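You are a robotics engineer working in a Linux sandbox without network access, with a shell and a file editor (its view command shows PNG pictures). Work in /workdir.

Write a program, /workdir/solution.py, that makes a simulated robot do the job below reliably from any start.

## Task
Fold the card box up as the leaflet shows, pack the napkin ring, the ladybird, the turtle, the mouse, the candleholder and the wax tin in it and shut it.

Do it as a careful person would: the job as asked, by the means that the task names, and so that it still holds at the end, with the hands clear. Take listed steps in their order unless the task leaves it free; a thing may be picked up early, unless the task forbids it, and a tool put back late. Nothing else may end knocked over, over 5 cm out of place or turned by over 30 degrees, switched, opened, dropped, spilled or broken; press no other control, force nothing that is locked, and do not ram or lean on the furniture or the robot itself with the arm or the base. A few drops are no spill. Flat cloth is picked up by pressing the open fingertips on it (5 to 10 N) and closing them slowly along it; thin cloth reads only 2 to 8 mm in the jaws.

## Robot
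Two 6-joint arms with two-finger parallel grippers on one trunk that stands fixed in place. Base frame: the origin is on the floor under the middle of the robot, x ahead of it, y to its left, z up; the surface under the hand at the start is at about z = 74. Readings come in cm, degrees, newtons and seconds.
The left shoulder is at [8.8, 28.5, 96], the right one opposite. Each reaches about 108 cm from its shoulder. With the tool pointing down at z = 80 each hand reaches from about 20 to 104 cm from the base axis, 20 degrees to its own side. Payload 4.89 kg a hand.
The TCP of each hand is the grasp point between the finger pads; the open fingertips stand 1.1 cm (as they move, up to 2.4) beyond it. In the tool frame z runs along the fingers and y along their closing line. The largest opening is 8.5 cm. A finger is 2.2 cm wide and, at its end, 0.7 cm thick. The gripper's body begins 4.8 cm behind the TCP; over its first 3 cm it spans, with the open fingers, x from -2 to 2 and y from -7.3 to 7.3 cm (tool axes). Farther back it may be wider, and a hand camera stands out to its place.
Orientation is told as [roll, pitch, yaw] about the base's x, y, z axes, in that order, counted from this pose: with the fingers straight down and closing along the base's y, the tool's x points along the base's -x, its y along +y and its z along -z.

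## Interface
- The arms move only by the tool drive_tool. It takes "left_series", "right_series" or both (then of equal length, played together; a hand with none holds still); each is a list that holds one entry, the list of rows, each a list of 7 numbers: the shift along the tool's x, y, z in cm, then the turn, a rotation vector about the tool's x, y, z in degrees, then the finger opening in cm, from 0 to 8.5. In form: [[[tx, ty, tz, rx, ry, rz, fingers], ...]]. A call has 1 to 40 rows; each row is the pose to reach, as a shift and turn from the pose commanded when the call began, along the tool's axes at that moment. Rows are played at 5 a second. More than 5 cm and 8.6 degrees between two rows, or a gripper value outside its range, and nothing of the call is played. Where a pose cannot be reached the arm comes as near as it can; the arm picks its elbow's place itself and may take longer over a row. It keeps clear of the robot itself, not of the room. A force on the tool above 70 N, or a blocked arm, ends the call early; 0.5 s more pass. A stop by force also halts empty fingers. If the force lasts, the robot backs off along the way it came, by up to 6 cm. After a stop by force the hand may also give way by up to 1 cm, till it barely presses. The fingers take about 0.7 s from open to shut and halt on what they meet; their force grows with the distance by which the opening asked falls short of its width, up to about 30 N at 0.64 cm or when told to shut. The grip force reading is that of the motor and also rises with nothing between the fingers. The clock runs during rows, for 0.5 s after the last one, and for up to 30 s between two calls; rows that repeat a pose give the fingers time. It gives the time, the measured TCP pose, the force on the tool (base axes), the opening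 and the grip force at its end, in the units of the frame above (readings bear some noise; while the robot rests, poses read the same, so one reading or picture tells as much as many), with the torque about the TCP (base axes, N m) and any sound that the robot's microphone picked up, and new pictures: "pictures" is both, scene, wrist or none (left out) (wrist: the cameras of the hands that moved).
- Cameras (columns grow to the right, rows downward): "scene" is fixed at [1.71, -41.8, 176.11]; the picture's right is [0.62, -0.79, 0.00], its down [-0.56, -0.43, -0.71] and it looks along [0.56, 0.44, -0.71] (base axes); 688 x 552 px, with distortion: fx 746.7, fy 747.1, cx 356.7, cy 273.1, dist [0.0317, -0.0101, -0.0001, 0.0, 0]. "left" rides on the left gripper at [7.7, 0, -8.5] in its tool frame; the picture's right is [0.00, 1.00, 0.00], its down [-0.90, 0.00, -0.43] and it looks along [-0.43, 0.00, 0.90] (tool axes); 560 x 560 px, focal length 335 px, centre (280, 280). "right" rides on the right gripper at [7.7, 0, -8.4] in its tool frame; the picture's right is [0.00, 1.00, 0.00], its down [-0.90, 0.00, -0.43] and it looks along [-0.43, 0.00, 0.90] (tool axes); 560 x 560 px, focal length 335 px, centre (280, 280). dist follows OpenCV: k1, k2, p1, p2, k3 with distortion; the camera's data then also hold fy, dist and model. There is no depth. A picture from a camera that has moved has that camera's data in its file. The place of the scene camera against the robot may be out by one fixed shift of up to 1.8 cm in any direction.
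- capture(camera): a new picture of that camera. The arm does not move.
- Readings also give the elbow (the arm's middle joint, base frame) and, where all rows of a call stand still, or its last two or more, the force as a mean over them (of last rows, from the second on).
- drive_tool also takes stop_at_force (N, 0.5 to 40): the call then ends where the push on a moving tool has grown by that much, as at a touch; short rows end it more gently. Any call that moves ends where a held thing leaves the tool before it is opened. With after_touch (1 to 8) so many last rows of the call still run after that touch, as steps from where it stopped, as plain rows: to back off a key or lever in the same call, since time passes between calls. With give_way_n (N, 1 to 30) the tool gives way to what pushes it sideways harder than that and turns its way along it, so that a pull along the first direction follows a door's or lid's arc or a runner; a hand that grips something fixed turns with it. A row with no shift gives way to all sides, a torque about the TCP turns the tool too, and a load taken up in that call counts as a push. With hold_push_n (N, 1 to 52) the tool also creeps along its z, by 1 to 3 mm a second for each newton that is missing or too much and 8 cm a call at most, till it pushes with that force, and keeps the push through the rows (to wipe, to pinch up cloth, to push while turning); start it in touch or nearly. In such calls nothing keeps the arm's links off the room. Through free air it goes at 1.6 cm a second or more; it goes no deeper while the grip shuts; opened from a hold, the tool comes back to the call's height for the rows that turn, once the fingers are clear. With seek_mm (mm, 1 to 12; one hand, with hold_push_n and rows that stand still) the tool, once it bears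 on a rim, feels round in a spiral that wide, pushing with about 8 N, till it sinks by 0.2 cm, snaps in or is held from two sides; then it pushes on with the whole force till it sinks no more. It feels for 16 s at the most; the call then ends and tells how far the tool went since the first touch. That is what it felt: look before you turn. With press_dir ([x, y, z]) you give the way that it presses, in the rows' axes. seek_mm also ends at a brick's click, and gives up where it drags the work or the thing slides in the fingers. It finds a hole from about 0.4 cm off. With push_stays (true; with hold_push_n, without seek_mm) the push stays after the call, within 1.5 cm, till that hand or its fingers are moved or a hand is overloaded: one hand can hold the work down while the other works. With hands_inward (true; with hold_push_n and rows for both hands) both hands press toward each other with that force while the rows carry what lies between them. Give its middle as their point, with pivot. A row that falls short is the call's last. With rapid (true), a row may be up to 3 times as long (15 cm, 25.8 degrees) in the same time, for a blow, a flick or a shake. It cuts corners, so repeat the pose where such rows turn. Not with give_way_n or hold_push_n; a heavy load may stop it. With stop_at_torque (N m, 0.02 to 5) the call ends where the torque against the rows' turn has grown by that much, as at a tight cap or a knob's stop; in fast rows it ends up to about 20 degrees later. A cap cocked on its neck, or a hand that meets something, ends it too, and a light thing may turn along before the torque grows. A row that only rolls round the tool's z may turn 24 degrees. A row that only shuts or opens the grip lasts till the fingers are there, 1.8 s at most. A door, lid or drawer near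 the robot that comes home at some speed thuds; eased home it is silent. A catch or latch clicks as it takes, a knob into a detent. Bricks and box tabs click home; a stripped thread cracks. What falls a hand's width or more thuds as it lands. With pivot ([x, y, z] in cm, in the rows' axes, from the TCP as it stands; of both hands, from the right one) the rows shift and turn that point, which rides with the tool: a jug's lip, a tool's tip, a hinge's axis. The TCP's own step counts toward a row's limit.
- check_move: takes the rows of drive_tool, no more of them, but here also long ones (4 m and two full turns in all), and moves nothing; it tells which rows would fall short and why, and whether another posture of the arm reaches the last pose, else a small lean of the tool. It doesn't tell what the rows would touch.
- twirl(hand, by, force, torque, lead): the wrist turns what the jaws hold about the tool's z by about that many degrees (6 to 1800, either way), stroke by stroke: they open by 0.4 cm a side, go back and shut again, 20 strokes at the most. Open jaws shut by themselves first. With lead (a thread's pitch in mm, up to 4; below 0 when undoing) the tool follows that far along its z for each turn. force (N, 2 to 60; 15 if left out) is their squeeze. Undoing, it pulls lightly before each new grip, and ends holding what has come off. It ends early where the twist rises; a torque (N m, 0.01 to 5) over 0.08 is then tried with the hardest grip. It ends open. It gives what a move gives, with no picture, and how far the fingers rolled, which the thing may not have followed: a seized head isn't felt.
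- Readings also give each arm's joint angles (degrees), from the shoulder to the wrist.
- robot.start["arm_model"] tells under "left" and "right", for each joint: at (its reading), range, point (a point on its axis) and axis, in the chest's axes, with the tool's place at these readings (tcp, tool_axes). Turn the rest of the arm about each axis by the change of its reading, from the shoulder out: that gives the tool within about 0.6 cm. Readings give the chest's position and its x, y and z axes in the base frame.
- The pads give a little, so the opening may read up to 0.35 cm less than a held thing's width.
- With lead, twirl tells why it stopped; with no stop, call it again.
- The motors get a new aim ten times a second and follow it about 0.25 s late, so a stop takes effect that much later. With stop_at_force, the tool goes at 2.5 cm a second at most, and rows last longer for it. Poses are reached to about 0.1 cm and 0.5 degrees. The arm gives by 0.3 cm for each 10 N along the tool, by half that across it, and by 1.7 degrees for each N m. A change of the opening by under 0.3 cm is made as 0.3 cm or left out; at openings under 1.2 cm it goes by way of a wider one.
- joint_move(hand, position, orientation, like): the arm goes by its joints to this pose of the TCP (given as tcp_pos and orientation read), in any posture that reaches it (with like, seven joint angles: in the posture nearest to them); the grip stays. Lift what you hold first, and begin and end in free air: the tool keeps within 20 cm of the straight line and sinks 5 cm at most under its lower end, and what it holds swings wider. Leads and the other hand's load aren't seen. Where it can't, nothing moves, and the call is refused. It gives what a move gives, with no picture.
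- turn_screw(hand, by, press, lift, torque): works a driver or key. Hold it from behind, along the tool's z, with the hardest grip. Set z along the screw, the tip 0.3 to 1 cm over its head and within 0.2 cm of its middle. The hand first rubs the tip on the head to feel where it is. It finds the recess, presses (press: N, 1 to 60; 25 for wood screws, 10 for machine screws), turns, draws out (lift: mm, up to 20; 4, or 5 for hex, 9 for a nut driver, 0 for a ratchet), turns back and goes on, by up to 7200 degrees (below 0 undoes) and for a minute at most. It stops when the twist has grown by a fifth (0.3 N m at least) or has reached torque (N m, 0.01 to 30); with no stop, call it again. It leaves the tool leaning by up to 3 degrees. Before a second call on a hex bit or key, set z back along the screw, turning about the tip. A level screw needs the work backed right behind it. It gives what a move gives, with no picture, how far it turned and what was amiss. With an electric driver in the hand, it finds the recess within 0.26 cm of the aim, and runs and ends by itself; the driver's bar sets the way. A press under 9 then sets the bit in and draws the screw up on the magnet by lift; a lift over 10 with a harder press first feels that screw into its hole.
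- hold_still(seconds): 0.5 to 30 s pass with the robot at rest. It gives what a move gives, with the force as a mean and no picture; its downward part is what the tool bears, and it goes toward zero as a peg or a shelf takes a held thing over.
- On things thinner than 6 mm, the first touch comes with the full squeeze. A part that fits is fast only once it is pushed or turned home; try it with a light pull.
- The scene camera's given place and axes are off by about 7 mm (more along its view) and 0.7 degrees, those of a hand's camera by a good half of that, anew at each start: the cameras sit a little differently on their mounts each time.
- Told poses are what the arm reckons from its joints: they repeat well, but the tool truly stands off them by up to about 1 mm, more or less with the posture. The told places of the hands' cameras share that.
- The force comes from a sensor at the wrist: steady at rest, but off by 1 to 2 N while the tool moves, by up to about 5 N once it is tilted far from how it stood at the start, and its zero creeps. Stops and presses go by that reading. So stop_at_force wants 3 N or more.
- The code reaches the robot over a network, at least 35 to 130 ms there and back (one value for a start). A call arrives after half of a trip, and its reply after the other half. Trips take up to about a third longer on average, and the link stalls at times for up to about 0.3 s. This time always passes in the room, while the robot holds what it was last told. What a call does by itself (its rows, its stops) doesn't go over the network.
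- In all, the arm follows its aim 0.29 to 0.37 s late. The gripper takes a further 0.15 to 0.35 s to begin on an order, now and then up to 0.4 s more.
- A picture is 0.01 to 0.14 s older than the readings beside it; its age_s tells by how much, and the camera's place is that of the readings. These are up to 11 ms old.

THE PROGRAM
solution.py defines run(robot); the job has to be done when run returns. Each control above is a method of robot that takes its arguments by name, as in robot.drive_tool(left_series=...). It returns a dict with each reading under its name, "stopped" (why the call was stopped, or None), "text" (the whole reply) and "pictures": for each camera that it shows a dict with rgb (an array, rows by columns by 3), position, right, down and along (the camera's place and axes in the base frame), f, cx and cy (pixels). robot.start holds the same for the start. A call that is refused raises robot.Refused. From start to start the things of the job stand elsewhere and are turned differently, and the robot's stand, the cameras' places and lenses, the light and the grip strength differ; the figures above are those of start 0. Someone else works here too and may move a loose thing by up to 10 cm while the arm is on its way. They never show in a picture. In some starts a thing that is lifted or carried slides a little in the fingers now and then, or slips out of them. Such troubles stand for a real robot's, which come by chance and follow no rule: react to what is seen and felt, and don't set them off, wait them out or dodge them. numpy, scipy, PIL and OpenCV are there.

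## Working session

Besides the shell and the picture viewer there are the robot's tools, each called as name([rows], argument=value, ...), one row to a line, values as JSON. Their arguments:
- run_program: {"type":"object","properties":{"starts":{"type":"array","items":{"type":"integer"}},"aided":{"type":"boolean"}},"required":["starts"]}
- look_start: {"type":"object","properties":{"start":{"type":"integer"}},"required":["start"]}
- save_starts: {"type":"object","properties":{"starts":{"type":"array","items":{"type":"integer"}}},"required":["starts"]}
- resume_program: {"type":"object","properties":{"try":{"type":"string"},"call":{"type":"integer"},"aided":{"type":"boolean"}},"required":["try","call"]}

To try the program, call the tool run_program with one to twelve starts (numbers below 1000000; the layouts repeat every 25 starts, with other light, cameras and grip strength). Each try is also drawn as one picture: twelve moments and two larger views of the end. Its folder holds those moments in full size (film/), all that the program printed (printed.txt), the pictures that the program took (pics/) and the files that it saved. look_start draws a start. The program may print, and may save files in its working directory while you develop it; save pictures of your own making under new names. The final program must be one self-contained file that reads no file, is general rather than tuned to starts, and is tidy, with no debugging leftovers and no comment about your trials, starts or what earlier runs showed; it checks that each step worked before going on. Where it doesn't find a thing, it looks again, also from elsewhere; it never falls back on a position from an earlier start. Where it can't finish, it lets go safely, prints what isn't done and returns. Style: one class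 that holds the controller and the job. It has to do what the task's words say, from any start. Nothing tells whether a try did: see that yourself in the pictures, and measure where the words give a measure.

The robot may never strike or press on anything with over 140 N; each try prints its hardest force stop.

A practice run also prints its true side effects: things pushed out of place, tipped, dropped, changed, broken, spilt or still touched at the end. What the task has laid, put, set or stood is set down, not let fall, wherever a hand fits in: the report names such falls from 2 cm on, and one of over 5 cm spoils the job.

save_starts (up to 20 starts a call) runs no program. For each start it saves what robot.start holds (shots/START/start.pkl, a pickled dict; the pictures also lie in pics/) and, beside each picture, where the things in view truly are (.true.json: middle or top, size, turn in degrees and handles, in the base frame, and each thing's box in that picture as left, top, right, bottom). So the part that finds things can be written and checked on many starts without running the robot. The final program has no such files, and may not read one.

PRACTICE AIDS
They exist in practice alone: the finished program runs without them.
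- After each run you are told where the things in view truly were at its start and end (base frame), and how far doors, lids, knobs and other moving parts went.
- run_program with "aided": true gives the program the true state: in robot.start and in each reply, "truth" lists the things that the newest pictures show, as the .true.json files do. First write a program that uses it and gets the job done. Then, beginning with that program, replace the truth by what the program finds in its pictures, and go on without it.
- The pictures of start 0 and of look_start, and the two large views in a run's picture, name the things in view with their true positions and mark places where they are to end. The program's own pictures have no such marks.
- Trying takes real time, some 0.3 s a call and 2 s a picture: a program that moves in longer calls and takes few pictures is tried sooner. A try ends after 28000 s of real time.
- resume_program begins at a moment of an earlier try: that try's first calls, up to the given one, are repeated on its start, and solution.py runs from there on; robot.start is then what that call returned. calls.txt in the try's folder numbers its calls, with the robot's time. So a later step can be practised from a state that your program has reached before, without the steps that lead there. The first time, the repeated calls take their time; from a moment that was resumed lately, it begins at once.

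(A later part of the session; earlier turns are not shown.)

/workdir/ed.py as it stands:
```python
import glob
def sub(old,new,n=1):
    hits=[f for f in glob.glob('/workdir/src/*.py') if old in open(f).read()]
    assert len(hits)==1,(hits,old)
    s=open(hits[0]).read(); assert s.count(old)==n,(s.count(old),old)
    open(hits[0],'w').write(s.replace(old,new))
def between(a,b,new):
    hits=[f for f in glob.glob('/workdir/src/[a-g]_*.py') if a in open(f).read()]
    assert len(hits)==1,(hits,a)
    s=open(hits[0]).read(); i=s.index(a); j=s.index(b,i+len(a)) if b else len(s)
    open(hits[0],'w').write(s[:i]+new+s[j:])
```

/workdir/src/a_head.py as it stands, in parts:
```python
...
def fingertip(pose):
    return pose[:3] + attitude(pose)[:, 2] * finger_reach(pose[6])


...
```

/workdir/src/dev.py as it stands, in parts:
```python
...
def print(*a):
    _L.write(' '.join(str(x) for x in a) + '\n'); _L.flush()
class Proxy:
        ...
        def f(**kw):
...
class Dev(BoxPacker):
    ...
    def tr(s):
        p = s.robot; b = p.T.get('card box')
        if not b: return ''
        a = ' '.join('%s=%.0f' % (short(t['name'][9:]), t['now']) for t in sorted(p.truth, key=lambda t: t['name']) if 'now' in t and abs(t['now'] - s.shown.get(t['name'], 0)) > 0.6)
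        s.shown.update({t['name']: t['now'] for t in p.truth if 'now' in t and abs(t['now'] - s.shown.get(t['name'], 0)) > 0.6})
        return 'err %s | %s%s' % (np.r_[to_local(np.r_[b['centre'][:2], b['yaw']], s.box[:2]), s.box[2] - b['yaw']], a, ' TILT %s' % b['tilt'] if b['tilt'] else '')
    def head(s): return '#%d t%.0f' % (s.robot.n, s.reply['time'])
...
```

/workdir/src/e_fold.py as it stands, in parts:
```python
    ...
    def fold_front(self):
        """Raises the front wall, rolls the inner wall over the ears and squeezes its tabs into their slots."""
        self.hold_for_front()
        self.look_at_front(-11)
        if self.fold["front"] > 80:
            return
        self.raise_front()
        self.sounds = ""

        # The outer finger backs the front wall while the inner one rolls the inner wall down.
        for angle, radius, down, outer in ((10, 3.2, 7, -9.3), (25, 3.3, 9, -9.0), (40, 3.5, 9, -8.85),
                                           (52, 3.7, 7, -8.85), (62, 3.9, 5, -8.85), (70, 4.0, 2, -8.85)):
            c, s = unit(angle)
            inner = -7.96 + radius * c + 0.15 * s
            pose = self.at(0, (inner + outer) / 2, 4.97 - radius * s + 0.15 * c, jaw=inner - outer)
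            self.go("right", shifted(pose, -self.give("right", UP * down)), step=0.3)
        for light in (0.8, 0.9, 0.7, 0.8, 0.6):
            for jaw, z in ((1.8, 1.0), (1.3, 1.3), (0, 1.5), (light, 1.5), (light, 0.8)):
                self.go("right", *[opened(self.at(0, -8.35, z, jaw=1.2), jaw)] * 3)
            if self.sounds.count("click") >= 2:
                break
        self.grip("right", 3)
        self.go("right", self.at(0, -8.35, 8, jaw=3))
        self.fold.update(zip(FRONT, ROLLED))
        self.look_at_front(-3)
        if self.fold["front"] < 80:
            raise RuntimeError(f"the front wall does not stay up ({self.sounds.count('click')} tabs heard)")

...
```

resume_program(try="086_start86017", call=388, aided=true)

```text
start 86017: the program ran to its end; ended at 900 s after 51 calls; force stops 2, the hardest at 70 N; side effects: none; picture: runs/088_start86017/film.png
truly, at the start (base frame, cm): card box middle [78.7, 22.1, 74.1], turned 28.0 degrees; napkin ring middle [99.8, -23.6, 75.0], turned 30.0 degrees; card box inside top [78.7, 22.3, 74.3], turned 28.0 degrees; ladybird middle [82.9, -13.4, 74.9], turned 2.0 degrees; turtle middle [89.9, -1.2, 74.9], turned -100.0 degrees; mouse middle [70.2, -10.1, 75.0], turned 176.0 degrees; candleholder middle [96.9, -5.8, 75.0], turned 157.0 degrees; wax tin middle [81.0, -6.9, 74.9], turned -130.0 degrees; card box left lid wing middle [59.2, 36.7, 74.1], turned to 0.0 degrees (shut 90.0, open 0.0); card box left back ear middle [63.4, 26.6, 74.1], turned to 0.0 degrees (shut 90.0, open 0.0); card box lid middle [68.7, 41.3, 74.1], turned to -0.0 degrees (shut 90.0, open 0.0); card box back wall middle [73.6, 32.0, 74.1], turned to -0.0 degrees (shut 90.0, open 0.0);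 card box left side middle [68.5, 16.8, 74.1], turned to 0.0 degrees (shut 90.0, open 0.0); card box lid flap middle [64.1, 50.3, 74.1], turned to 0.0 degrees (shut 90.0, open 0.0); card box right lid wing middle [77.9, 46.5, 74.1], turned to 0.0 degrees (shut 90.0, open 0.0); card box right back ear middle [83.9, 37.3, 74.1], turned to 0.0 degrees (shut 90.0, open 0.0)
truly, at the end (base frame, cm): card box middle [74.7, 18.3, 74.1], turned 3.0 degrees; napkin ring middle [99.8, -23.6, 75.0], turned 30.0 degrees; card box inside top [74.7, 18.4, 74.3], turned 3.0 degrees; ladybird middle [82.9, -13.4, 74.9], turned 2.0 degrees; turtle middle [89.9, -1.2, 74.9], turned -100.0 degrees; mouse middle [70.2, -10.1, 75.0], turned 176.0 degrees; candleholder middle [96.9, -5.8, 75.0], turned 157.0 degrees; wax tin middle [90.5, -7.0, 74.9], turned -133.0 degrees; card box lid flap middle [72.9, 49.9, 74.2], turned to 0.0 degrees (shut 90.0, open 0.0); card box left lid wing middle [62.9, 39.6, 74.2], turned to 0.0 degrees (shut 90.0, open 0.0); tray middle [79.0, -29.5, 75.2], turned -90.0 degrees; card box lid middle [73.5, 39.9, 74.2], turned to -0.2 degrees (shut 90.0, open 0.0); card box right lid wing middle [84.0, 40.8, 74.2], turned to 0.0 degrees (shut 90.0, open 0.0); card box left back ear middle [67.9, 26.1, 76.5], turned to 93.2 degrees (shut 90.0, open 0.0); card box back wall middle [74.1, 29.3, 74.2], turned to 0.1 degrees (shut 90.0, open 0.0); card box right back ear middle [80.7, 26.8, 76.5], turned to 93.7 degrees (shut 90.0, open 0.0)
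truly, parts that move: card box left lid wing turns from 90 (shut) to 0 (open) degrees: 0 at the start, 0 to 0 on the way, 0 at the end; card box left back ear turns from 90 (shut) to 0 (open) degrees: 0 at the start, 0 to 93.5 on the way, 93.2 at the end; card box lid turns from 90 (shut) to 0 (open) degrees: -0 at the start, -0.2 to -0 on the way, -0.2 at the end; card box back wall turns from 90 (shut) to 0 (open) degrees: -0 at the start, -0 to 0.5 on the way, 0.1 at the end; card box left side turns from 90 (shut) to 0 (open) degrees: 0 at the start, 0 to 91.9 on the way, 91.1 at the end; card box lid flap turns from 90 (shut) to 0 (open) degrees: 0 at the start, 0 to 0 on the way, 0 at the end; card box right lid wing turns from 90 (shut) to 0 (open) degrees: 0 at the start, 0 to 0.1 on the way, 0 at the end; card box right back ear turns from 90 (shut) to 0 (open) degrees: 0 at the start, 0 to 94 on the way, 93.7 at the end
```

```bash
cd /workdir && ./L | tail -32 | cut -c1-150
```

```text
      #401 t833 stopped in row 3 (right hand): the held thing left the tool; the commanded pose is now the measured one r[-0.11 -6.93  2.36] F[-0.6 -0
      #402 t835  l[0.14 5.41 0.64] F[-1.5  4.7 35.4] g2.16 r[-0.11 -6.96  2.38] F[1.9 1.7 0.5] g3.77  
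      #403 t837  r[-0.16 -7.14  1.74] F[1.3 2.5 1.1] g3.36  IW=48
      #404 t838  r[-0.13 -7.36  1.42] F[-0.5  1.5  1.5] g2.95  IW=56
      #405 t839  r[-0.11 -7.45  1.32] F[-1.7  5.4  1.8] g2.59  FW=89 IW=60
      #406 t841  r[-0.14 -7.61  1.31] F[-0.5 17.6  1.4] g2.28  IW=61
      #407 t842  r[-0.13 -7.68  1.32] F[ 0.4 18.  -3.1] g2.28  IW=63 WT=96
      #408 t843  r[-0.18 -7.74  1.34] F[ 1.1 15.4 -6. ] g2.28  IW=64 WT=96
      #409 t846  r[-0.18 -7.74  1.34] F[2.4 1.  0.4] g2.23  IW=65 WT=95
      #410 t847  r[-0.19 -7.75  1.34] F[-3.9 10.7  5.9] g2.23  
      #411 t848  r[-0.18 -7.77  1.36] F[-1.8 11.8  2.7] g2.21  IW=66 WT=94
      #412 t850  r[-0.18 -7.84  1.35] F[-1.  11.9  0. ] g2.11  IW=73 WT=90
      #413 t851  r[-0.17 -7.87  1.36] F[-0.4 12.5 -4. ] g2.09  IW=74 WT=88
      #414 t853  r[-0.16 -7.88  1.34] F[-1.5 -0.6  0.7] g1.99  IW=78 WT=86
      #415 t854  r[-0.16 -7.89  1.34] F[-3.   7.9  9.3] g1.97  IW=79
      #416 t856  r[-0.15 -7.93  1.34] F[-2.2  7.1  4.9] g1.97  WT=85
      #417 t858  r[-0.16 -7.97  1.39] F[-0.8  7.5 -1.1] g1.85  IW=84 WT=82
      #418 t859  r[-0.17 -8.08  1.38] F[-2.5  4.4 -1.4] g1.61  IW=94 WT=76
      #419 t861  r[-0.15 -8.11  1.38] F[-1.7 -1.3 -0.5] g1.49  IW=99 WT=73
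      #420 t863  r[-0.15 -8.12  1.38] F[-5.3  2.6 10. ] g1.44  
      #421 t864  r[-0.05 -8.27  1.08] F[0.9 2.5 0.9] g1.85  IW=99
      #422 t865  r[-0.03 -8.12  1.1 ] F[ 2.2  6.7 -4. ] g1.49  
      #423 t867  r[-0.07 -8.35  1.23] F[-0.6  0.8 -0.3] g0.91  FW=90 IW=109 WT=71
   TEXT 424 heard: click, click
      #424 t869  r[ 0.02 -8.33  1.52] F[ 2.4  0.6 -1.1] g0.96  IW=97 WT=84
      #425 t870  r[-0.02 -8.33  1.12] F[0.5 0.2 5.1] g0.96  IW=95 WT=86
      #426 t873  r[-0.01 -8.34  1.25] F[ 0.3 -0.8 -0.2] g3.00  IW=93
   #430 t879 fit [74.84 18.18  3.14]   err [ 0.04 -0.02  0.14] | LS=91 RS=91
      #435 t886  l[-0.02  5.13  0.72] F[ 1.6 -0.2  4.6] g1.97  
      #436 t888  l[-0.01  5.17  0.81] F[-0.3  0.1 -0.7] g2.76  
The box is packed and shut.
#439 t900 real 117 err [ 0.13 -0.13  0.14] | 
```

```bash
cd /workdir && python3 - <<'E'
from ed import *
sub('for light in (0.8, 0.9, 0.7, 0.8, 0.6):','for light in (0.8, 0.9, 0.7, 0.8, 0.6, 0.9, 0.7):')
E
cat > exp_fault.py <<'E'
import random
_rng = random.Random()
_d = Dev.drive
def _drive(s, hands, rows, **o):
    r = _d(s, hands, rows, **o)
    st = [f.name for f in traceback.extract_stack()]
    low = min(fingertip(s.aim[h])[2] for h in hands) < s.table + 12
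    w = 0.02
    if 'crease' in st or 'swing_ear' in st or 'raise_front' in st: w = 0.08
    if 'raise_back' in st or 'swing_lid' in st: w = 0.05
    if 'pack' in st: w = 0.008
    if not r and low and s.attempt < 2 and 'let_go' not in st and 'action' not in st and _rng.random() < w:
        print('  ', s.head(), 'INJECT', [n for n in st[st.index('insist') + 2:] if n not in ('go', 'play', '_drive')], s.tr().split('|')[-1])
        raise RuntimeError('injected')
    return r
Dev.drive = _drive
E
TRIES=9 EXP=exp_fault.py ./mk dev 0 ""
```

```text
1549 solution.py
```

run_program(starts=[90,1,2,3,4,6,7,8,9,10,11,13], aided=true)

```text
start 90: the program ran to its end; ended at 1506 s after 719 calls; force stops 0; side effects: none; picture: runs/089_start90/film.png
truly, at the start (base frame, cm): card box middle [79.8, 25.3, 74.1], turned 13.0 degrees; napkin ring middle [66.6, -11.0, 75.0], turned 62.0 degrees; card box inside top [79.7, 25.5, 74.3], turned 13.0 degrees; ladybird middle [90.8, -7.4, 74.9], turned -25.0 degrees; turtle middle [95.8, 4.9, 74.9], turned -114.0 degrees; mouse middle [81.8, -3.4, 75.0], turned -53.0 degrees; candleholder middle [85.4, -18.9, 75.0], turned -145.0 degrees; wax tin middle [70.5, -1.3, 74.9], turned -67.0 degrees; tray middle [74.0, -24.5, 75.2], turned -90.0 degrees; card box left back ear middle [66.1, 33.5, 74.1], turned to 0.0 degrees (shut 90.0, open 0.0); card box left lid wing middle [64.6, 44.4, 74.1], turned to 0.0 degrees (shut 90.0, open 0.0); card box left side middle [68.5, 22.8, 74.1], turned to 0.0 degrees (shut 90.0, open 0.0); card box back wall middle [77.3, 36.1, 74.1], turned to -0.0 degrees (shut 90.0, open 0.0); card box lid middle [75.0, 46.4, 74.1], turned to 0.0 degrees (shut 90.0, open 0.0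); card box left front ear middle [71.0, 11.8, 74.1], turned to -0.0 degrees (shut 90.0, open 0.0); card box lid flap middle [72.8, 56.3, 74.1], turned to 0.0 degrees (shut 90.0, open 0.0)
truly, at the end (base frame, cm): tray middle [74.0, -24.5, 75.2], turned -90.0 degrees; card box back wall middle [68.9, 22.4, 76.6], turned to 87.4 degrees (shut 90.0, open 0.0)
truly, parts that move: card box left back ear turns from 90 (shut) to 0 (open) degrees: 0 at the start, -73.8 to 158.2 on the way, 89.4 at the end; card box left lid wing turns from 90 (shut) to 0 (open) degrees: 0 at the start, -0.1 to 159.1 on the way, 91.8 at the end; card box left side turns from 90 (shut) to 0 (open) degrees: 0 at the start, -0.2 to 159.4 on the way, 90.1 at the end; card box back wall turns from 90 (shut) to 0 (open) degrees: -0 at the start, -0.2 to 90.6 on the way, 87.4 at the end; card box lid turns from 90 (shut) to 0 (open) degrees: 0 at the start, -0.3 to 92.7 on the way, 92.7 at the end; card box left front ear turns from 90 (shut) to 0 (open) degrees: -0 at the start, -73.8 to 155.2 on the way, 89.6 at the end; card box lid flap turns from 90 (shut) to 0 (open) degrees: 0 at the start, -0.1 to 103 on the way, 86.9 at the end; card box front wall turns from 90 (shut) to 0 (open) degrees: -0 at the start, -0.1 to 90.6 on the way, 89.4 at the end

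start 1: the program ran to its end; ended at 1124 s after 578 calls; force stops 0; side effects: none; picture: runs/089_start1/film.png
truly, at the start (base frame, cm): card box middle [79.7, 4.7, 74.1], turned -25.0 degrees; napkin ring middle [79.5, -23.4, 75.0], turned 107.0 degrees; card box inside top [79.8, 4.9, 74.3], turned -25.0 degrees; ladybird middle [65.8, -19.0, 74.9], turned 178.0 degrees; turtle middle [88.8, -23.0, 74.9], turned 168.0 degrees; mouse middle [61.5, -25.9, 75.0], turned 140.0 degrees; candleholder middle [82.1, -33.8, 75.0], turned -10.0 degrees; wax tin middle [72.1, -34.3, 74.9], turned 76.0 degrees; card box left side middle [69.2, 9.6, 74.1], turned to 0.0 degrees (shut 90.0, open 0.0); card box left back ear middle [73.9, 19.6, 74.1], turned to 0.0 degrees (shut 90.0, open 0.0); tray middle [74.0, -44.5, 75.2], turned -90.0 degrees; card box left front ear middle [64.5, -0.6, 74.1], turned to -0.0 degrees (shut 90.0, open 0.0); card box left lid wing middle [79.4, 29.1, 74.1], turned to 0.0 degrees (shut 90.0, open 0.0); card box back wall middle [84.4, 14.8, 74.1], turned to -0.0 degrees (shut 90.0, open 0.0); card box front wall middle [75.1, -5.3, 74.1], turned to -0.0 degrees (shut 90.0, open 0.0); card box lid middle [88.8, 24.3, 74.1], turned to 0.0 degrees (shut 90.0, open 0.0)
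truly, at the end (base frame, cm): card box middle [69.3, 10.1, 74.2], turned -1.0 degrees; napkin ring middle [79.5, -23.4, 75.0], turned 107.0 degrees; card box inside top [69.3, 10.3, 74.3], turned -1.0 degrees; ladybird middle [65.8, -19.0, 74.9], turned 178.0 degrees; turtle middle [88.8, -23.0, 74.9], turned 168.0 degrees; mouse middle [61.5, -25.9, 75.0], turned 140.0 degrees; candleholder middle [82.1, -33.8, 75.0], turned -10.0 degrees; wax tin middle [72.1, -34.3, 74.9], turned 76.0 degrees; tray middle [74.0, -44.5, 75.2], turned -90.0 degrees; card box lid flap middle [70.0, 41.8, 74.2], turned to 0.1 degrees (shut 90.0, open 0.0); card box left lid wing middle [61.0, 32.2, 76.0], turned to 88.2 degrees (shut 90.0, open 0.0); card box lid middle [69.8, 31.7, 74.1], turned to 0.1 degrees (shut 90.0, open 0.0); card box right lid wing middle [80.3, 31.8, 74.2], turned to 0.5 degrees (shut 90.0, open 0.0); card box wall top middle [69.1, 1.8, 79.0], turned to 81.0 degrees (shut 90.0, open 0.0); card box back wall middle [69.5, 21.2, 74.2], turned to -0.1 degrees (shut 90.0, open 0.0); card box left back ear middle [63.0, 18.5, 76.6], turned to 92.3 degrees (shut 90.0, open 0.0)
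truly, parts that move: card box left side turns from 90 (shut) to 0 (open) degrees: 0 at the start, -0.2 to 159.5 on the way, 90.1 at the end; card box left back ear turns from 90 (shut) to 0 (open) degrees: 0 at the start, -74.1 to 161.5 on the way, 92.3 at the end; card box left front ear turns from 90 (shut) to 0 (open) degrees: -0 at the start, -74.1 to 154.4 on the way, 89.6 at the end; card box left lid wing turns from 90 (shut) to 0 (open) degrees: 0 at the start, 0 to 158 on the way, 88.2 at the end; card box back wall turns from 90 (shut) to 0 (open) degrees: -0 at the start, -0.1 to 0.3 on the way, -0.1 at the end; card box front wall turns from 90 (shut) to 0 (open) degrees: -0 at the start, -0.1 to 90.6 on the way, 89.5 at the end; card box lid turns from 90 (shut) to 0 (open) degrees: 0 at the start, -0.3 to 0.1 on the way, 0.1 at the end; card box right front ear turns from 90 (shut) to 0 (open) degrees: -0 at the start, -59.8 to 159.1 on the way, 89.6 at the end

start 2: the program ran to its end; ended at 957 s after 509 calls; force stops 0; side effects: none; picture: runs/089_start2/film.png
truly, at the start (base frame, cm): card box middle [80.5, 22.3, 74.1], turned 0.0 degrees; napkin ring middle [62.5, -16.6, 75.0], turned -166.0 degrees; card box inside top [80.5, 22.5, 74.3], turned 0.0 degrees; ladybird middle [86.3, -20.9, 74.9], turned 113.0 degrees; turtle middle [94.6, -19.6, 74.9], turned 41.0 degrees; mouse middle [88.0, -6.6, 75.0], turned -83.0 degrees; candleholder middle [98.0, -5.0, 75.0], turned -10.0 degrees; wax tin middle [78.8, -4.2, 74.9], turned 121.0 degrees; tray middle [74.0, -29.5, 75.2], turned -90.0 degrees; card box left side middle [69.0, 22.4, 74.1], turned to 0.0 degrees (shut 90.0, open 0.0); card box left back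 ear middle [69.1, 33.4, 74.1], turned to 0.0 degrees (shut 90.0, open 0.0); card box left front ear middle [68.9, 11.2, 74.1], turned to -0.0 degrees (shut 90.0, open 0.0); card box left lid wing middle [70.1, 44.3, 74.1], turned to 0.0 degrees (shut 90.0, open 0.0)
truly, at the end (base frame, cm): card box middle [68.8, 11.7, 74.2], turned 0.0 degrees; napkin ring middle [62.5, -16.6, 75.0], turned -166.0 degrees; card box inside top [68.8, 11.9, 74.3], turned 0.0 degrees; ladybird middle [86.3, -20.9, 74.9], turned 113.0 degrees; turtle middle [94.6, -19.6, 74.9], turned 41.0 degrees; mouse middle [88.0, -6.6, 75.0], turned -83.0 degrees; wax tin middle [78.8, -4.2, 74.9], turned 121.0 degrees; card box lid flap middle [68.8, 43.3, 75.1], turned to 27.5 degrees (shut 90.0, open 0.0); tray middle [74.0, -29.5, 75.2], turned -90.0 degrees; card box left lid wing middle [60.2, 33.7, 76.0], turned to 91.9 degrees (shut 90.0, open 0.0); card box lid middle [68.8, 33.4, 74.1], turned to 0.1 degrees (shut 90.0, open 0.0); card box right lid wing middle [77.5, 33.7, 76.0], turned to 90.3 degrees (shut 90.0, open 0.0); card box back wall middle [68.8, 22.8, 74.2], turned to -0.1 degrees (shut 90.0, open 0.0); card box left back ear middle [62.4, 20.0, 76.6], turned to 90.5 degrees (shut 90.0, open 0.0)
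truly, parts that move: card box left side turns from 90 (shut) to 0 (open) degrees: 0 at the start, 0 to 159.9 on the way, 90 at the end; card box left back ear turns from 90 (shut) to 0 (open) degrees: 0 at the start, -75.4 to 159.7 on the way, 90.5 at the end; card box left front ear turns from 90 (shut) to 0 (open) degrees: -0 at the start, -75.5 to 158.6 on the way, 89.6 at the end; card box left lid wing turns from 90 (shut) to 0 (open) degrees: 0 at the start, 0 to 158.4 on the way, 91.9 at the end; card box back wall turns from 90 (shut) to 0 (open) degrees: -0 at the start, -0.2 to 0.4 on the way, -0.1 at the end; card box right side turns from 90 (shut) to 0 (open) degrees: 0 at the start, 0 to 155.8 on the way, 90.2 at the end; card box front wall turns from 90 (shut) to 0 (open) degrees: -0 at the start, -0.1 to 90.5 on the way, 89.5 at the end; card box right back ear turns from 90 (shut) to 0 (open) degrees: 0 at the start, -61.8 to 164.4 on the way, 93.5 at the end

start 3: the program ran to its end; ended at 1154 s after 546 calls; force stops 0; side effects: none; picture: runs/089_start3/film.png
truly, at the start (base frame, cm): card box middle [75.4, 12.0, 74.1], turned -6.0 degrees; napkin ring middle [67.6, -29.0, 75.0], turned 23.0 degrees; card box inside top [75.4, 12.2, 74.3], turned -6.0 degrees; ladybird middle [64.8, -10.8, 74.9], turned -47.0 degrees; turtle middle [84.8, -27.3, 74.9], turned -127.0 degrees; mouse middle [85.8, -11.8, 75.0], turned 107.0 degrees; candleholder middle [74.7, -22.2, 75.0], turned 144.0 degrees; wax tin middle [73.8, -13.3, 74.9], turned -23.0 degrees; card box left side middle [63.9, 13.1, 74.1], turned to 0.0 degrees (shut 90.0, open 0.0); card box left back ear middle [65.0, 24.1, 74.1], turned to 0.0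 degrees (shut 90.0, open 0.0); card box left front ear middle [62.8, 1.9, 74.1], turned to -0.0 degrees (shut 90.0, open 0.0); card box left lid wing middle [67.0, 34.9, 74.1], turned to 0.0 degrees (shut 90.0, open 0.0); card box back wall middle [76.5, 23.0, 74.1], turned to -0.0 degrees (shut 90.0, open 0.0); card box lid middle [77.5, 33.5, 74.1], turned to 0.0 degrees (shut 90.0, open 0.0); card box front wall middle [74.3, 1.0, 74.1], turned to -0.0 degrees (shut 90.0, open 0.0); card box wall top middle [74.1, -1.7, 74.1], turned to -0.0 degrees (shut 90.0, open 0.0)
truly, at the end (base frame, cm): card box inside top [69.3, 14.9, 74.3], turned 0.0 degrees; tray middle [74.0, -39.5, 75.2], turned -90.0 degrees; card box back wall middle [69.2, 23.5, 76.6], turned to 87.4 degrees (shut 90.0, open 0.0)
truly, parts that move: card box left side turns from 90 (shut) to 0 (open) degrees: 0 at the start, -0.1 to 159.7 on the way, 89.9 at the end; card box left back ear turns from 90 (shut) to 0 (open) degrees: 0 at the start, -74.7 to 160.9 on the way, 89.4 at the end; card box left front ear turns from 90 (shut) to 0 (open) degrees: -0 at the start, -74.8 to 156.8 on the way, 89.6 at the end; card box left lid wing turns from 90 (shut) to 0 (open) degrees: 0 at the start, 0 to 158.7 on the way, 91.3 at the end; card box back wall turns from 90 (shut) to 0 (open) degrees: -0 at the start, -0.2 to 90.6 on the way, 87.4 at the end; card box lid turns from 90 (shut) to 0 (open) degrees: 0 at the start, -0.5 to 93 on the way, 93 at the end; card box front wall turns from 90 (shut) to 0 (open) degrees: -0 at the start, -0.1 to 90.5 on the way, 89.4 at the end; card box wall top turns from 90 (shut) to 0 (open) degrees: -0 at the start, -0.1 to 98.3 on the way, 85.3 at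 the end

start 4: the program ran to its end; ended at 1419 s after 676 calls; force stops 0; side effects: none; picture: runs/089_start4/film.png
truly, at the start (base frame, cm): card box middle [78.3, 2.2, 74.1], turned 27.0 degrees; napkin ring middle [84.6, -28.7, 75.0], turned 150.0 degrees; card box inside top [78.2, 2.4, 74.3], turned 27.0 degrees; ladybird middle [63.5, -27.0, 74.9], turned -180.0 degrees; turtle middle [64.9, -19.4, 74.9], turned 33.0 degrees; mouse middle [98.0, -22.0, 75.0], turned -124.0 degrees; candleholder middle [72.7, -27.4, 75.0], turned 31.0 degrees; wax tin middle [85.6, -40.0, 74.9], turned 178.0 degrees; card box left lid wing middle [58.9, 16.9, 74.1], turned to 0.0 degrees (shut 90.0, open 0.0); card box lid middle [68.4, 21.5, 74.1], turned to 0.0 degrees (shut 90.0, open 0.0); card box left back ear middle [63.0, 6.7, 74.1], turned to 0.0 degrees (shut 90.0, open 0.0); card box back wall middle [73.2, 12.1, 74.1], turned to -0.0 degrees (shut 90.0, open 0.0); card box lid flap middle [63.8, 30.4, 74.1], turned to 0.0 degrees (shut 90.0, open 0.0); card box right lid wing middle [77.6, 26.6, 74.1], turned to 0.0 degrees (shut 90.0, open 0.0); card box left side middle [68.0, -3.1, 74.1], turned to 0.0 degrees (shut 90.0, open 0.0); card box right back ear middle [83.5, 17.3, 74.1], turned to 0.0 degrees (shut 90.0, open 0.0)
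truly, at the end (base frame, cm): tray middle [74.0, -44.5, 75.2], turned -90.0 degrees; card box wall top middle [68.7, 0.9, 79.0], turned to 82.8 degrees (shut 90.0, open 0.0); card box front wall middle [68.7, 0.6, 76.6], turned to 89.4 degrees (shut 90.0, open 0.0); card box inner wall middle [68.7, 1.3, 76.7], turned to 96.3 degrees (shut 90.0, open 0.0); card box lid flap middle [68.6, 1.8, 77.0], turned to 87.0 degrees (shut 90.0, open 0.0); card box back wall middle [68.0, 18.0, 76.6], turned to 87.3 degrees (shut 90.0, open 0.0)
truly, parts that move: card box left lid wing turns from 90 (shut) to 0 (open) degrees: 0 at the start, -0.6 to 160 on the way, 92.3 at the end; card box lid turns from 90 (shut) to 0 (open) degrees: 0 at the start, -0.6 to 92.7 on the way, 92.7 at the end; card box left back ear turns from 90 (shut) to 0 (open) degrees: 0 at the start, -72 to 159.9 on the way, 89.4 at the end; card box back wall turns from 90 (shut) to 0 (open) degrees: -0 at the start, -0.2 to 90.6 on the way, 87.3 at the end; card box lid flap turns from 90 (shut) to 0 (open) degrees: 0 at the start, -0.1 to 104.3 on the way, 87 at the end; card box right lid wing turns from 90 (shut) to 0 (open) degrees: 0 at the start, 0 to 155.1 on the way, 89.4 at the end; card box left side turns from 90 (shut) to 0 (open) degrees: 0 at the start, 0 to 158.9 on the way, 90.1 at the end; card box right back ear turns from 90 (shut) to 0 (open) degrees: 0 at the start, -52.9 to 164.4 on the way, 89.4 at the end

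start 6: the program ran to its end; ended at 1355 s after 625 calls; force stops 0; side effects: none; picture: runs/089_start6/film.png
truly, at the start (base frame, cm): card box middle [76.0, 8.3, 74.1], turned -33.0 degrees; napkin ring middle [86.5, -30.4, 75.0], turned 167.0 degrees; card box inside top [76.1, 8.4, 74.3], turned -33.0 degrees; ladybird middle [73.4, -29.0, 74.9], turned -148.0 degrees; turtle middle [79.3, -16.9, 74.9], turned -32.0 degrees; mouse middle [66.9, -19.3, 75.0], turned -38.0 degrees; wax tin middle [97.0, -23.5, 74.9], turned 81.0 degrees; tray middle [74.0, -44.5, 75.2], turned -90.0 degrees; card box left front ear middle [60.2, 5.2, 74.1], turned to -0.0 degrees (shut 90.0, open 0.0); card box left side middle [66.4, 14.6, 74.1], turned to 0.0 degrees (shut 90.0, open 0.0); card box front wall middle [69.9, -1.0, 74.1], turned to -0.0 degrees (shut 90.0, open 0.0); card box wall top middle [68.4, -3.3, 74.1], turned to -0.0 degrees (shut 90.0, open 0.0); card box inner wall middle [66.9, -5.5, 74.1], turned to 0.0 degrees (shut 90.0, open 0.0); card box left back ear middle [72.5, 23.8, 74.1], turned to 0.0 degrees (shut 90.0, open 0.0); card box back wall middle [82.1, 17.5, 74.1], turned to -0.0 degrees (shut 90.0, open 0.0); card box right front ear middle [79.5, -7.5, 74.1], turned to -0.0 degrees (shut 90.0, open 0.0)
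truly, at the end (base frame, cm): tray middle [74.0, -44.5, 75.2], turned -90.0 degrees; card box wall top middle [69.0, 1.0, 79.0], turned to 82.4 degrees (shut 90.0, open 0.0); card box front wall middle [69.0, 0.7, 76.6], turned to 89.4 degrees (shut 90.0, open 0.0); card box inner wall middle [69.0, 1.4, 76.7], turned to 96.6 degrees (shut 90.0, open 0.0); card box back wall middle [69.0, 18.1, 76.6], turned to 87.3 degrees (shut 90.0, open 0.0)
truly, parts that move: card box left front ear turns from 90 (shut) to 0 (open) degrees: -0 at the start, -72.4 to 156.3 on the way, 89.6 at the end; card box left side turns from 90 (shut) to 0 (open) degrees: 0 at the start, -0.1 to 159 on the way, 90.2 at the end; card box front wall turns from 90 (shut) to 0 (open) degrees: -0 at the start, -0.1 to 90.6 on the way, 89.4 at the end; card box wall top turns from 90 (shut) to 0 (open) degrees: -0 at the start, -0.1 to 98.5 on the way, 82.4 at the end; card box inner wall turns from 90 (shut) to 0 (open) degrees: 0 at the start, 0 to 108.4 on the way, 96.6 at the end; card box left back ear turns from 90 (shut) to 0 (open) degrees: 0 at the start, -72.3 to 160.8 on the way, 89.4 at the end; card box back wall turns from 90 (shut) to 0 (open) degrees: -0 at the start, -0.2 to 90.7 on the way, 87.3 at the end; card box right front ear turns from 90 (shut) to 0 (open) degrees: -0 at the start, -64.2 to 157.5 on the way, 89.6 at the end

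start 7: the program ran to its end; ended at 1101 s after 598 calls; force stops 0; side effects: none; picture: runs/089_start7/film.png
truly, at the start (base frame, cm): card box middle [80.9, 9.5, 74.1], turned -1.0 degrees; napkin ring middle [73.3, -15.4, 75.0], turned 8.0 degrees; card box inside top [80.9, 9.6, 74.3], turned -1.0 degrees; ladybird middle [64.4, -9.2, 74.9], turned 125.0 degrees; turtle middle [96.8, -20.7, 74.9], turned -125.0 degrees; mouse middle [96.3, -9.6, 75.0], turned 128.0 degrees; candleholder middle [85.3, -22.2, 75.0], turned -90.0 degrees; wax tin middle [68.7, -28.6, 74.9], turned 85.0 degrees; card box left back ear middle [69.5, 20.7, 74.1], turned to 0.0 degrees (shut 90.0, open 0.0); card box left side middle [69.3, 9.6, 74.1], turned to 0.0 degrees (shut 90.0, open 0.0); tray middle [74.0, -39.5, 75.2], turned -90.0 degrees; card box left lid wing middle [70.6, 31.6, 74.1], turned to 0.0 degrees (shut 90.0, open 0.0); card box back wall middle [81.0, 20.5, 74.1], turned to -0.0 degrees (shut 90.0, open 0.0); card box left front ear middle [69.1, -1.6, 74.1], turned to -0.0 degrees (shut 90.0, open 0.0); card box lid middle [81.2, 31.1, 74.1], turned to 0.0 degrees (shut 90.0, open 0.0); card box front wall middle [80.7, -1.6, 74.1], turned to -0.0 degrees (shut 90.0, open 0.0)
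truly, at the end (base frame, cm): card box middle [67.8, 16.0, 74.1], turned 4.0 degrees; napkin ring middle [73.3, -15.4, 75.0], turned 8.0 degrees; card box inside top [67.8, 16.2, 74.3], turned 4.0 degrees; ladybird middle [64.4, -9.2, 74.9], turned 125.0 degrees; turtle middle [96.8, -20.7, 74.9], turned -125.0 degrees; mouse middle [96.3, -9.6, 75.0], turned 128.0 degrees; candleholder middle [85.3, -22.2, 75.0], turned -90.0 degrees; wax tin middle [68.7, -28.6, 74.9], turned 85.0 degrees; card box lid flap middle [65.5, 47.7, 74.2], turned to 0.0 degrees (shut 90.0, open 0.0); tray middle [74.0, -39.5, 75.2], turned -90.0 degrees; card box left lid wing middle [55.7, 37.2, 74.2], turned to 0.0 degrees (shut 90.0, open 0.0); card box lid middle [66.2, 37.6, 74.2], turned to -0.2 degrees (shut 90.0, open 0.0); card box right lid wing middle [76.7, 38.7, 74.2], turned to 0.1 degrees (shut 90.0, open 0.0); card box back wall middle [67.0, 27.1, 74.2], turned to 0.2 degrees (shut 90.0, open 0.0); card box left back ear middle [60.8, 23.7, 76.5], turned to 94.6 degrees (shut 90.0, open 0.0); card box right back ear middle [73.6, 24.7, 76.5], turned to 91.6 degrees (shut 90.0, open 0.0)
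truly, parts that move: card box left back ear turns from 90 (shut) to 0 (open) degrees: 0 at the start, -71.4 to 164.3 on the way, 94.6 at the end; card box left side turns from 90 (shut) to 0 (open) degrees: 0 at the start, 0 to 158.7 on the way, 90.2 at the end; card box left lid wing turns from 90 (shut) to 0 (open) degrees: 0 at the start, 0 to 0.1 on the way, 0 at the end; card box back wall turns from 90 (shut) to 0 (open) degrees: -0 at the start, -0 to 0.7 on the way, 0.2 at the end; card box left front ear turns from 90 (shut) to 0 (open) degrees: -0 at the start, -71.4 to 156.8 on the way, 89.6 at the end; card box lid turns from 90 (shut) to 0 (open) degrees: 0 at the start, -0.3 to 0 on the way, -0.2 at the end; card box front wall turns from 90 (shut) to 0 (open) degrees: -0 at the start, -0.1 to 90.6 on the way, 89.5 at the end; card box inner wall turns from 90 (shut) to 0 (open) degrees: 0 at the start, 0 to 108.9 on the way, 98 at the end

start 8: the program ran to its end; ended at 1071 s after 495 calls; force stops 0; side effects: none; picture: runs/089_start8/film.png
truly, at the start (base frame, cm): card box middle [76.4, 15.9, 74.1], turned 13.0 degrees; napkin ring middle [65.4, -31.5, 75.0], turned 14.0 degrees; card box inside top [76.3, 16.1, 74.3], turned 13.0 degrees; ladybird middle [78.7, -12.3, 74.9], turned -34.0 degrees; turtle middle [83.0, -20.5, 74.9], turned -39.0 degrees; mouse middle [89.1, -10.5, 75.0], turned -139.0 degrees; candleholder middle [65.9, -18.9, 75.0], turned 68.0 degrees; wax tin middle [92.6, -23.2, 74.9], turned -120.0 degrees; card box left side middle [65.1, 13.3, 74.1], turned to 0.0 degrees (shut 90.0, open 0.0); card box left back ear middle [62.7, 24.1, 74.1], turned to 0.0 degrees (shut 90.0, open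 0.0); card box left front ear middle [67.6, 2.4, 74.1], turned to -0.0 degrees (shut 90.0, open 0.0); card box back wall middle [73.9, 26.7, 74.1], turned to -0.0 degrees (shut 90.0, open 0.0); card box front wall middle [78.8, 5.1, 74.1], turned to -0.0 degrees (shut 90.0, open 0.0); card box left lid wing middle [61.2, 35.0, 74.1], turned to 0.0 degrees (shut 90.0, open 0.0); card box wall top middle [79.4, 2.4, 74.1], turned to -0.0 degrees (shut 90.0, open 0.0); card box inner wall middle [80.0, -0.2, 74.1], turned to 0.0 degrees (shut 90.0, open 0.0)
truly, at the end (base frame, cm): card box inside top [70.6, 12.0, 74.3], turned 4.0 degrees; tray middle [74.0, -39.5, 75.2], turned -90.0 degrees; card box back wall middle [70.0, 20.6, 76.6], turned to 87.4 degrees (shut 90.0, open 0.0)
truly, parts that move: card box left side turns from 90 (shut) to 0 (open) degrees: 0 at the start, 0 to 159.2 on the way, 90.1 at the end; card box left back ear turns from 90 (shut) to 0 (open) degrees: 0 at the start, -73 to 159.9 on the way, 89.4 at the end; card box left front ear turns from 90 (shut) to 0 (open) degrees: -0 at the start, -73.1 to 155.2 on the way, 89.6 at the end; card box back wall turns from 90 (shut) to 0 (open) degrees: -0 at the start, -0.2 to 90.6 on the way, 87.4 at the end; card box front wall turns from 90 (shut) to 0 (open) degrees: -0 at the start, -0.1 to 90.6 on the way, 89.5 at the end; card box left lid wing turns from 90 (shut) to 0 (open) degrees: 0 at the start, 0 to 161.4 on the way, 94.6 at the end; card box wall top turns from 90 (shut) to 0 (open) degrees: -0 at the start, -0.2 to 98.3 on the way, 81.8 at the end; card box inner wall turns from 90 (shut) to 0 (open) degrees: 0 at the start, 0 to 109 on the way, 97.3 at the end

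start 9: the program ran to its end; ended at 1507 s after 736 calls; force stops 0; side effects: none; picture: runs/089_start9/film.png
truly, at the start (base frame, cm): card box middle [81.4, 22.5, 74.1], turned 49.0 degrees; napkin ring middle [64.3, 0.4, 75.0], turned 57.0 degrees; card box inside top [81.3, 22.7, 74.3], turned 49.0 degrees; ladybird middle [68.8, -18.0, 74.9], turned -57.0 degrees; turtle middle [85.3, -19.6, 74.9], turned -150.0 degrees; mouse middle [89.0, -10.5, 75.0], turned 83.0 degrees; candleholder middle [95.8, -4.1, 75.0], turned -172.0 degrees; wax tin middle [86.6, -28.7, 74.9], turned -74.0 degrees; card box lid middle [65.2, 36.9, 74.1], turned to -0.0 degrees (shut 90.0, open 0.0); card box back wall middle [73.1, 29.9, 74.1], turned to -0.0 degrees (shut 90.0, open 0.0); card box left lid wing middle [58.0, 29.1, 74.1], turned to 0.0 degrees (shut 90.0, open 0.0); card box right lid wing middle [71.9, 45.0, 74.1], turned to 0.0 degrees (shut 90.0, open 0.0); card box left back ear middle [65.5, 21.2, 74.1], turned to 0.0 degrees (shut 90.0, open 0.0); card box lid flap middle [57.6, 43.5, 74.1], turned to 0.0 degrees (shut 90.0, open 0.0); card box right back ear middle [80.8, 38.5, 74.1], turned to 0.0 degrees (shut 90.0, open 0.0); tray middle [74.0, -34.5, 75.2], turned -90.0 degrees
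truly, at the end (base frame, cm): tray middle [74.0, -34.5, 75.2], turned -90.0 degrees; card box wall top middle [69.1, 1.3, 79.0], turned to 82.7 degrees (shut 90.0, open 0.0); card box front wall middle [69.1, 1.0, 76.6], turned to 89.4 degrees (shut 90.0, open 0.0); card box back wall middle [69.0, 18.4, 76.6], turned to 87.4 degrees (shut 90.0, open 0.0); card box inner wall middle [69.1, 1.7, 76.7], turned to 96.4 degrees (shut 90.0, open 0.0)
truly, parts that move: card box lid turns from 90 (shut) to 0 (open) degrees: -0 at the start, -0.4 to 92.6 on the way, 92.6 at the end; card box back wall turns from 90 (shut) to 0 (open) degrees: -0 at the start, -0.2 to 90.7 on the way, 87.4 at the end; card box left lid wing turns from 90 (shut) to 0 (open) degrees: 0 at the start, 0 to 159.6 on the way, 92.2 at the end; card box right lid wing turns from 90 (shut) to 0 (open) degrees: 0 at the start, 0 to 160 on the way, 94.2 at the end; card box left back ear turns from 90 (shut) to 0 (open) degrees: 0 at the start, -73.7 to 161.7 on the way, 89.4 at the end; card box lid flap turns from 90 (shut) to 0 (open) degrees: 0 at the start, 0 to 104.8 on the way, 87 at the end; card box right back ear turns from 90 (shut) to 0 (open) degrees: 0 at the start, -68.4 to 166 on the way, 89.4 at the end; card box right side turns from 90 (shut) to 0 (open) degrees: 0 at the start, 0 to 157.8 on the way, 90.2 at the end

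start 10: the program ran to its end; ended at 844 s after 442 calls; force stops 0; side effects: none; picture: runs/089_start10/film.png
truly, at the start (base frame, cm): card box middle [81.3, 6.1, 74.1], turned 14.0 degrees; napkin ring middle [64.3, -28.9, 75.0], turned 46.0 degrees; card box inside top [81.3, 6.3, 74.3], turned 14.0 degrees; ladybird middle [84.4, -34.8, 74.9], turned 175.0 degrees; turtle middle [94.4, -24.5, 74.9], turned 103.0 degrees; mouse middle [79.6, -22.3, 75.0], turned 117.0 degrees; candleholder middle [67.6, -19.7, 75.0], turned -63.0 degrees; wax tin middle [76.3, -33.6, 74.9], turned 38.0 degrees; card box left back ear middle [67.4, 14.0, 74.1], turned to 0.0 degrees (shut 90.0, open 0.0); card box left side middle [70.1, 3.3, 74.1], turned to 0.0 degrees (shut 90.0, open 0.0); card box left lid wing middle [65.8, 24.9, 74.1], turned to 0.0 degrees (shut 90.0, open 0.0); tray middle [74.0, -44.5, 75.2], turned -90.0 degrees; card box back wall middle [78.6, 16.8, 74.1], turned to -0.0 degrees (shut 90.0, open 0.0); card box left front ear middle [72.8, -7.6, 74.1], turned to -0.0 degrees (shut 90.0, open 0.0); card box lid middle [76.1, 27.1, 74.1], turned to 0.0 degrees (shut 90.0, open 0.0); card box lid flap middle [73.7, 36.9, 74.1], turned to 0.0 degrees (shut 90.0, open 0.0)
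truly, at the end (base frame, cm): card box middle [69.1, 10.2, 74.2], turned 1.0 degrees; napkin ring middle [64.3, -28.9, 75.0], turned 46.0 degrees; card box inside top [69.1, 10.4, 74.3], turned 1.0 degrees; ladybird middle [84.4, -34.8, 74.9], turned 175.0 degrees; turtle middle [94.4, -24.5, 74.9], turned 103.0 degrees; mouse middle [79.6, -22.3, 75.0], turned 117.0 degrees; candleholder middle [67.6, -19.7, 75.0], turned -63.0 degrees; wax tin middle [76.3, -33.6, 74.9], turned 38.0 degrees; tray middle [74.0, -44.5, 75.2], turned -90.0 degrees; card box lid flap middle [68.6, 42.0, 74.2], turned to 1.1 degrees (shut 90.0, open 0.0); card box left lid wing middle [60.1, 32.0, 76.0], turned to 92.7 degrees (shut 90.0, open 0.0); card box lid middle [68.7, 31.9, 74.1], turned to 0.1 degrees (shut 90.0, open 0.0); card box right lid wing middle [77.4, 32.3, 76.0], turned to 89.5 degrees (shut 90.0, open 0.0); card box back wall middle [68.9, 21.3, 74.2], turned to -0.1 degrees (shut 90.0, open 0.0); card box wall top middle [69.2, 1.9, 79.0], turned to 82.1 degrees (shut 90.0, open 0.0); card box left back ear middle [62.5, 18.4, 76.6], turned to 90.3 degrees (shut 90.0, open 0.0)
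truly, parts that move: card box left back ear turns from 90 (shut) to 0 (open) degrees: 0 at the start, -73 to 159.2 on the way, 90.3 at the end; card box left side turns from 90 (shut) to 0 (open) degrees: 0 at the start, -0.2 to 159.2 on the way, 89.9 at the end; card box left lid wing turns from 90 (shut) to 0 (open) degrees: 0 at the start, 0 to 159.8 on the way, 92.7 at the end; card box back wall turns from 90 (shut) to 0 (open) degrees: -0 at the start, -0.2 to 0.4 on the way, -0.1 at the end; card box left front ear turns from 90 (shut) to 0 (open) degrees: -0 at the start, -73 to 155.9 on the way, 89.6 at the end; card box lid turns from 90 (shut) to 0 (open) degrees: 0 at the start, -0.3 to 0.2 on the way, 0.1 at the end; card box lid flap turns from 90 (shut) to 0 (open) degrees: 0 at the start, -0.1 to 1.1 on the way, 1.1 at the end; card box right lid wing turns from 90 (shut) to 0 (open) degrees: 0 at the start, 0 to 154.5 on the way, 89.5 at the end

start 11: the program ran to its end; ended at 1416 s after 684 calls; force stops 0; side effects: none; picture: runs/089_start11/film.png
truly, at the start (base frame, cm): card box middle [79.3, 1.1, 74.1], turned -15.0 degrees; napkin ring middle [90.7, -37.4, 75.0], turned -153.0 degrees; card box inside top [79.3, 1.2, 74.3], turned -15.0 degrees; ladybird middle [102.0, -22.2, 74.9], turned -14.0 degrees; turtle middle [99.5, -31.0, 74.9], turned 175.0 degrees; mouse middle [77.9, -33.5, 75.0], turned -76.0 degrees; candleholder middle [93.0, -21.1, 75.0], turned -26.0 degrees; wax tin middle [84.0, -23.2, 74.9], turned -82.0 degrees; card box left side middle [68.1, 4.1, 74.1], turned to 0.0 degrees (shut 90.0, open 0.0); card box left back ear middle [71.0, 14.7, 74.1], turned to 0.0 degrees (shut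 90.0, open 0.0); card box left front ear middle [65.2, -6.8, 74.1], turned to -0.0 degrees (shut 90.0, open 0.0); tray middle [79.0, -44.5, 75.2], turned -90.0 degrees; card box left lid wing middle [74.8, 25.0, 74.1], turned to 0.0 degrees (shut 90.0, open 0.0); card box back wall middle [82.2, 11.7, 74.1], turned to -0.0 degrees (shut 90.0, open 0.0); card box front wall middle [76.4, -9.6, 74.1], turned to -0.0 degrees (shut 90.0, open 0.0); card box wall top middle [75.7, -12.3, 74.1], turned to -0.0 degrees (shut 90.0, open 0.0)
truly, at the end (base frame, cm): tray middle [79.0, -44.5, 75.2], turned -90.0 degrees; card box wall top middle [73.7, 1.2, 79.0], turned to 81.0 degrees (shut 90.0, open 0.0)
truly, parts that move: card box left side turns from 90 (shut) to 0 (open) degrees: 0 at the start, 0 to 158 on the way, 89.7 at the end; card box left back ear turns from 90 (shut) to 0 (open) degrees: 0 at the start, -69.2 to 162.9 on the way, 90 at the end; card box left front ear turns from 90 (shut) to 0 (open) degrees: -0 at the start, -69.2 to 156.4 on the way, 89.6 at the end; card box left lid wing turns from 90 (shut) to 0 (open) degrees: 0 at the start, 0 to 158.2 on the way, 91.5 at the end; card box back wall turns from 90 (shut) to 0 (open) degrees: -0 at the start, -0.2 to 90.7 on the way, 87.4 at the end; card box front wall turns from 90 (shut) to 0 (open) degrees: -0 at the start, -0.1 to 90.6 on the way, 89.5 at the end; card box wall top turns from 90 (shut) to 0 (open) degrees: -0 at the start, -0.1 to 96.7 on the way, 81 at the end; card box lid turns from 90 (shut) to 0 (open) degrees: 0 at the start, -0.2 to 92.6 on the way, 92.6 at the end

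start 13: the program ran to its end; ended at 952 s after 491 calls; force stops 0; side effects: none; picture: runs/089_start13/film.png
truly, at the start (base frame, cm): card box middle [79.5, 12.1, 74.1], turned 6.0 degrees; napkin ring middle [82.4, -25.4, 75.0], turned 179.0 degrees; card box inside top [79.5, 12.3, 74.3], turned 6.0 degrees; ladybird middle [70.7, -15.5, 74.9], turned 25.0 degrees; turtle middle [86.5, -18.6, 74.9], turned 11.0 degrees; mouse middle [100.5, -25.3, 75.0], turned -162.0 degrees; candleholder middle [87.4, -12.7, 75.0], turned -96.0 degrees; wax tin middle [94.9, -16.5, 74.9], turned -22.0 degrees; card box left back ear middle [66.8, 21.8, 74.1], turned to 0.0 degrees (shut 90.0, open 0.0); tray middle [74.0, -39.5, 75.2], turned -90.0 degrees; card box left lid wing middle [66.6, 32.7, 74.1], turned to 0.0 degrees (shut 90.0, open 0.0); card box left side middle [68.0, 10.8, 74.1], turned to 0.0 degrees (shut 90.0, open 0.0); card box back wall middle [78.3, 23.1, 74.1], turned to -0.0 degrees (shut 90.0, open 0.0); card box lid middle [77.1, 33.6, 74.1], turned to 0.0 degrees (shut 90.0, open 0.0); card box left front ear middle [69.3, -0.4, 74.1], turned to -0.0 degrees (shut 90.0, open 0.0); card box lid flap middle [76.0, 43.6, 74.1], turned to 0.0 degrees (shut 90.0, open 0.0)
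truly, at the end (base frame, cm): card box middle [70.3, 10.8, 74.2], turned 2.0 degrees; napkin ring middle [82.4, -25.4, 75.0], turned 179.0 degrees; card box inside top [70.3, 11.0, 74.3], turned 2.0 degrees; ladybird middle [70.7, -15.5, 74.9], turned 25.0 degrees; turtle middle [86.5, -18.6, 74.9], turned 11.0 degrees; mouse middle [100.5, -25.3, 75.0], turned -162.0 degrees; candleholder middle [87.4, -12.7, 75.0], turned -96.0 degrees; wax tin middle [94.9, -16.5, 74.9], turned -22.0 degrees; tray middle [74.0, -39.5, 75.2], turned -90.0 degrees; card box lid flap middle [69.3, 42.4, 75.0], turned to 24.3 degrees (shut 90.0, open 0.0); card box left lid wing middle [61.0, 32.5, 76.0], turned to 91.7 degrees (shut 90.0, open 0.0); card box lid middle [69.6, 32.5, 74.1], turned to 0.1 degrees (shut 90.0, open 0.0); card box right lid wing middle [78.3, 33.0, 76.0], turned to 90.1 degrees (shut 90.0, open 0.0); card box back wall middle [69.9, 21.9, 74.2], turned to -0.1 degrees (shut 90.0, open 0.0); card box left back ear middle [63.6, 18.8, 76.6], turned to 92.8 degrees (shut 90.0, open 0.0); card box wall top middle [70.5, 2.5, 79.0], turned to 81.8 degrees (shut 90.0, open 0.0)
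truly, parts that move: card box left back ear turns from 90 (shut) to 0 (open) degrees: 0 at the start, -75 to 161.9 on the way, 92.8 at the end; card box left lid wing turns from 90 (shut) to 0 (open) degrees: 0 at the start, 0 to 158.2 on the way, 91.7 at the end; card box left side turns from 90 (shut) to 0 (open) degrees: 0 at the start, 0 to 159.7 on the way, 89.9 at the end; card box back wall turns from 90 (shut) to 0 (open) degrees: -0 at the start, -0.2 to 0.3 on the way, -0.1 at the end; card box lid turns from 90 (shut) to 0 (open) degrees: 0 at the start, -0.3 to 0.2 on the way, 0.1 at the end; card box left front ear turns from 90 (shut) to 0 (open) degrees: -0 at the start, -75 to 154.7 on the way, 89.6 at the end; card box lid flap turns from 90 (shut) to 0 (open) degrees: 0 at the start, 0 to 54.5 on the way, 24.3 at the end; card box right back ear turns from 90 (shut) to 0 (open) degrees: 0 at the start, -69.7 to 164 on the way, 93.4 at the end
```

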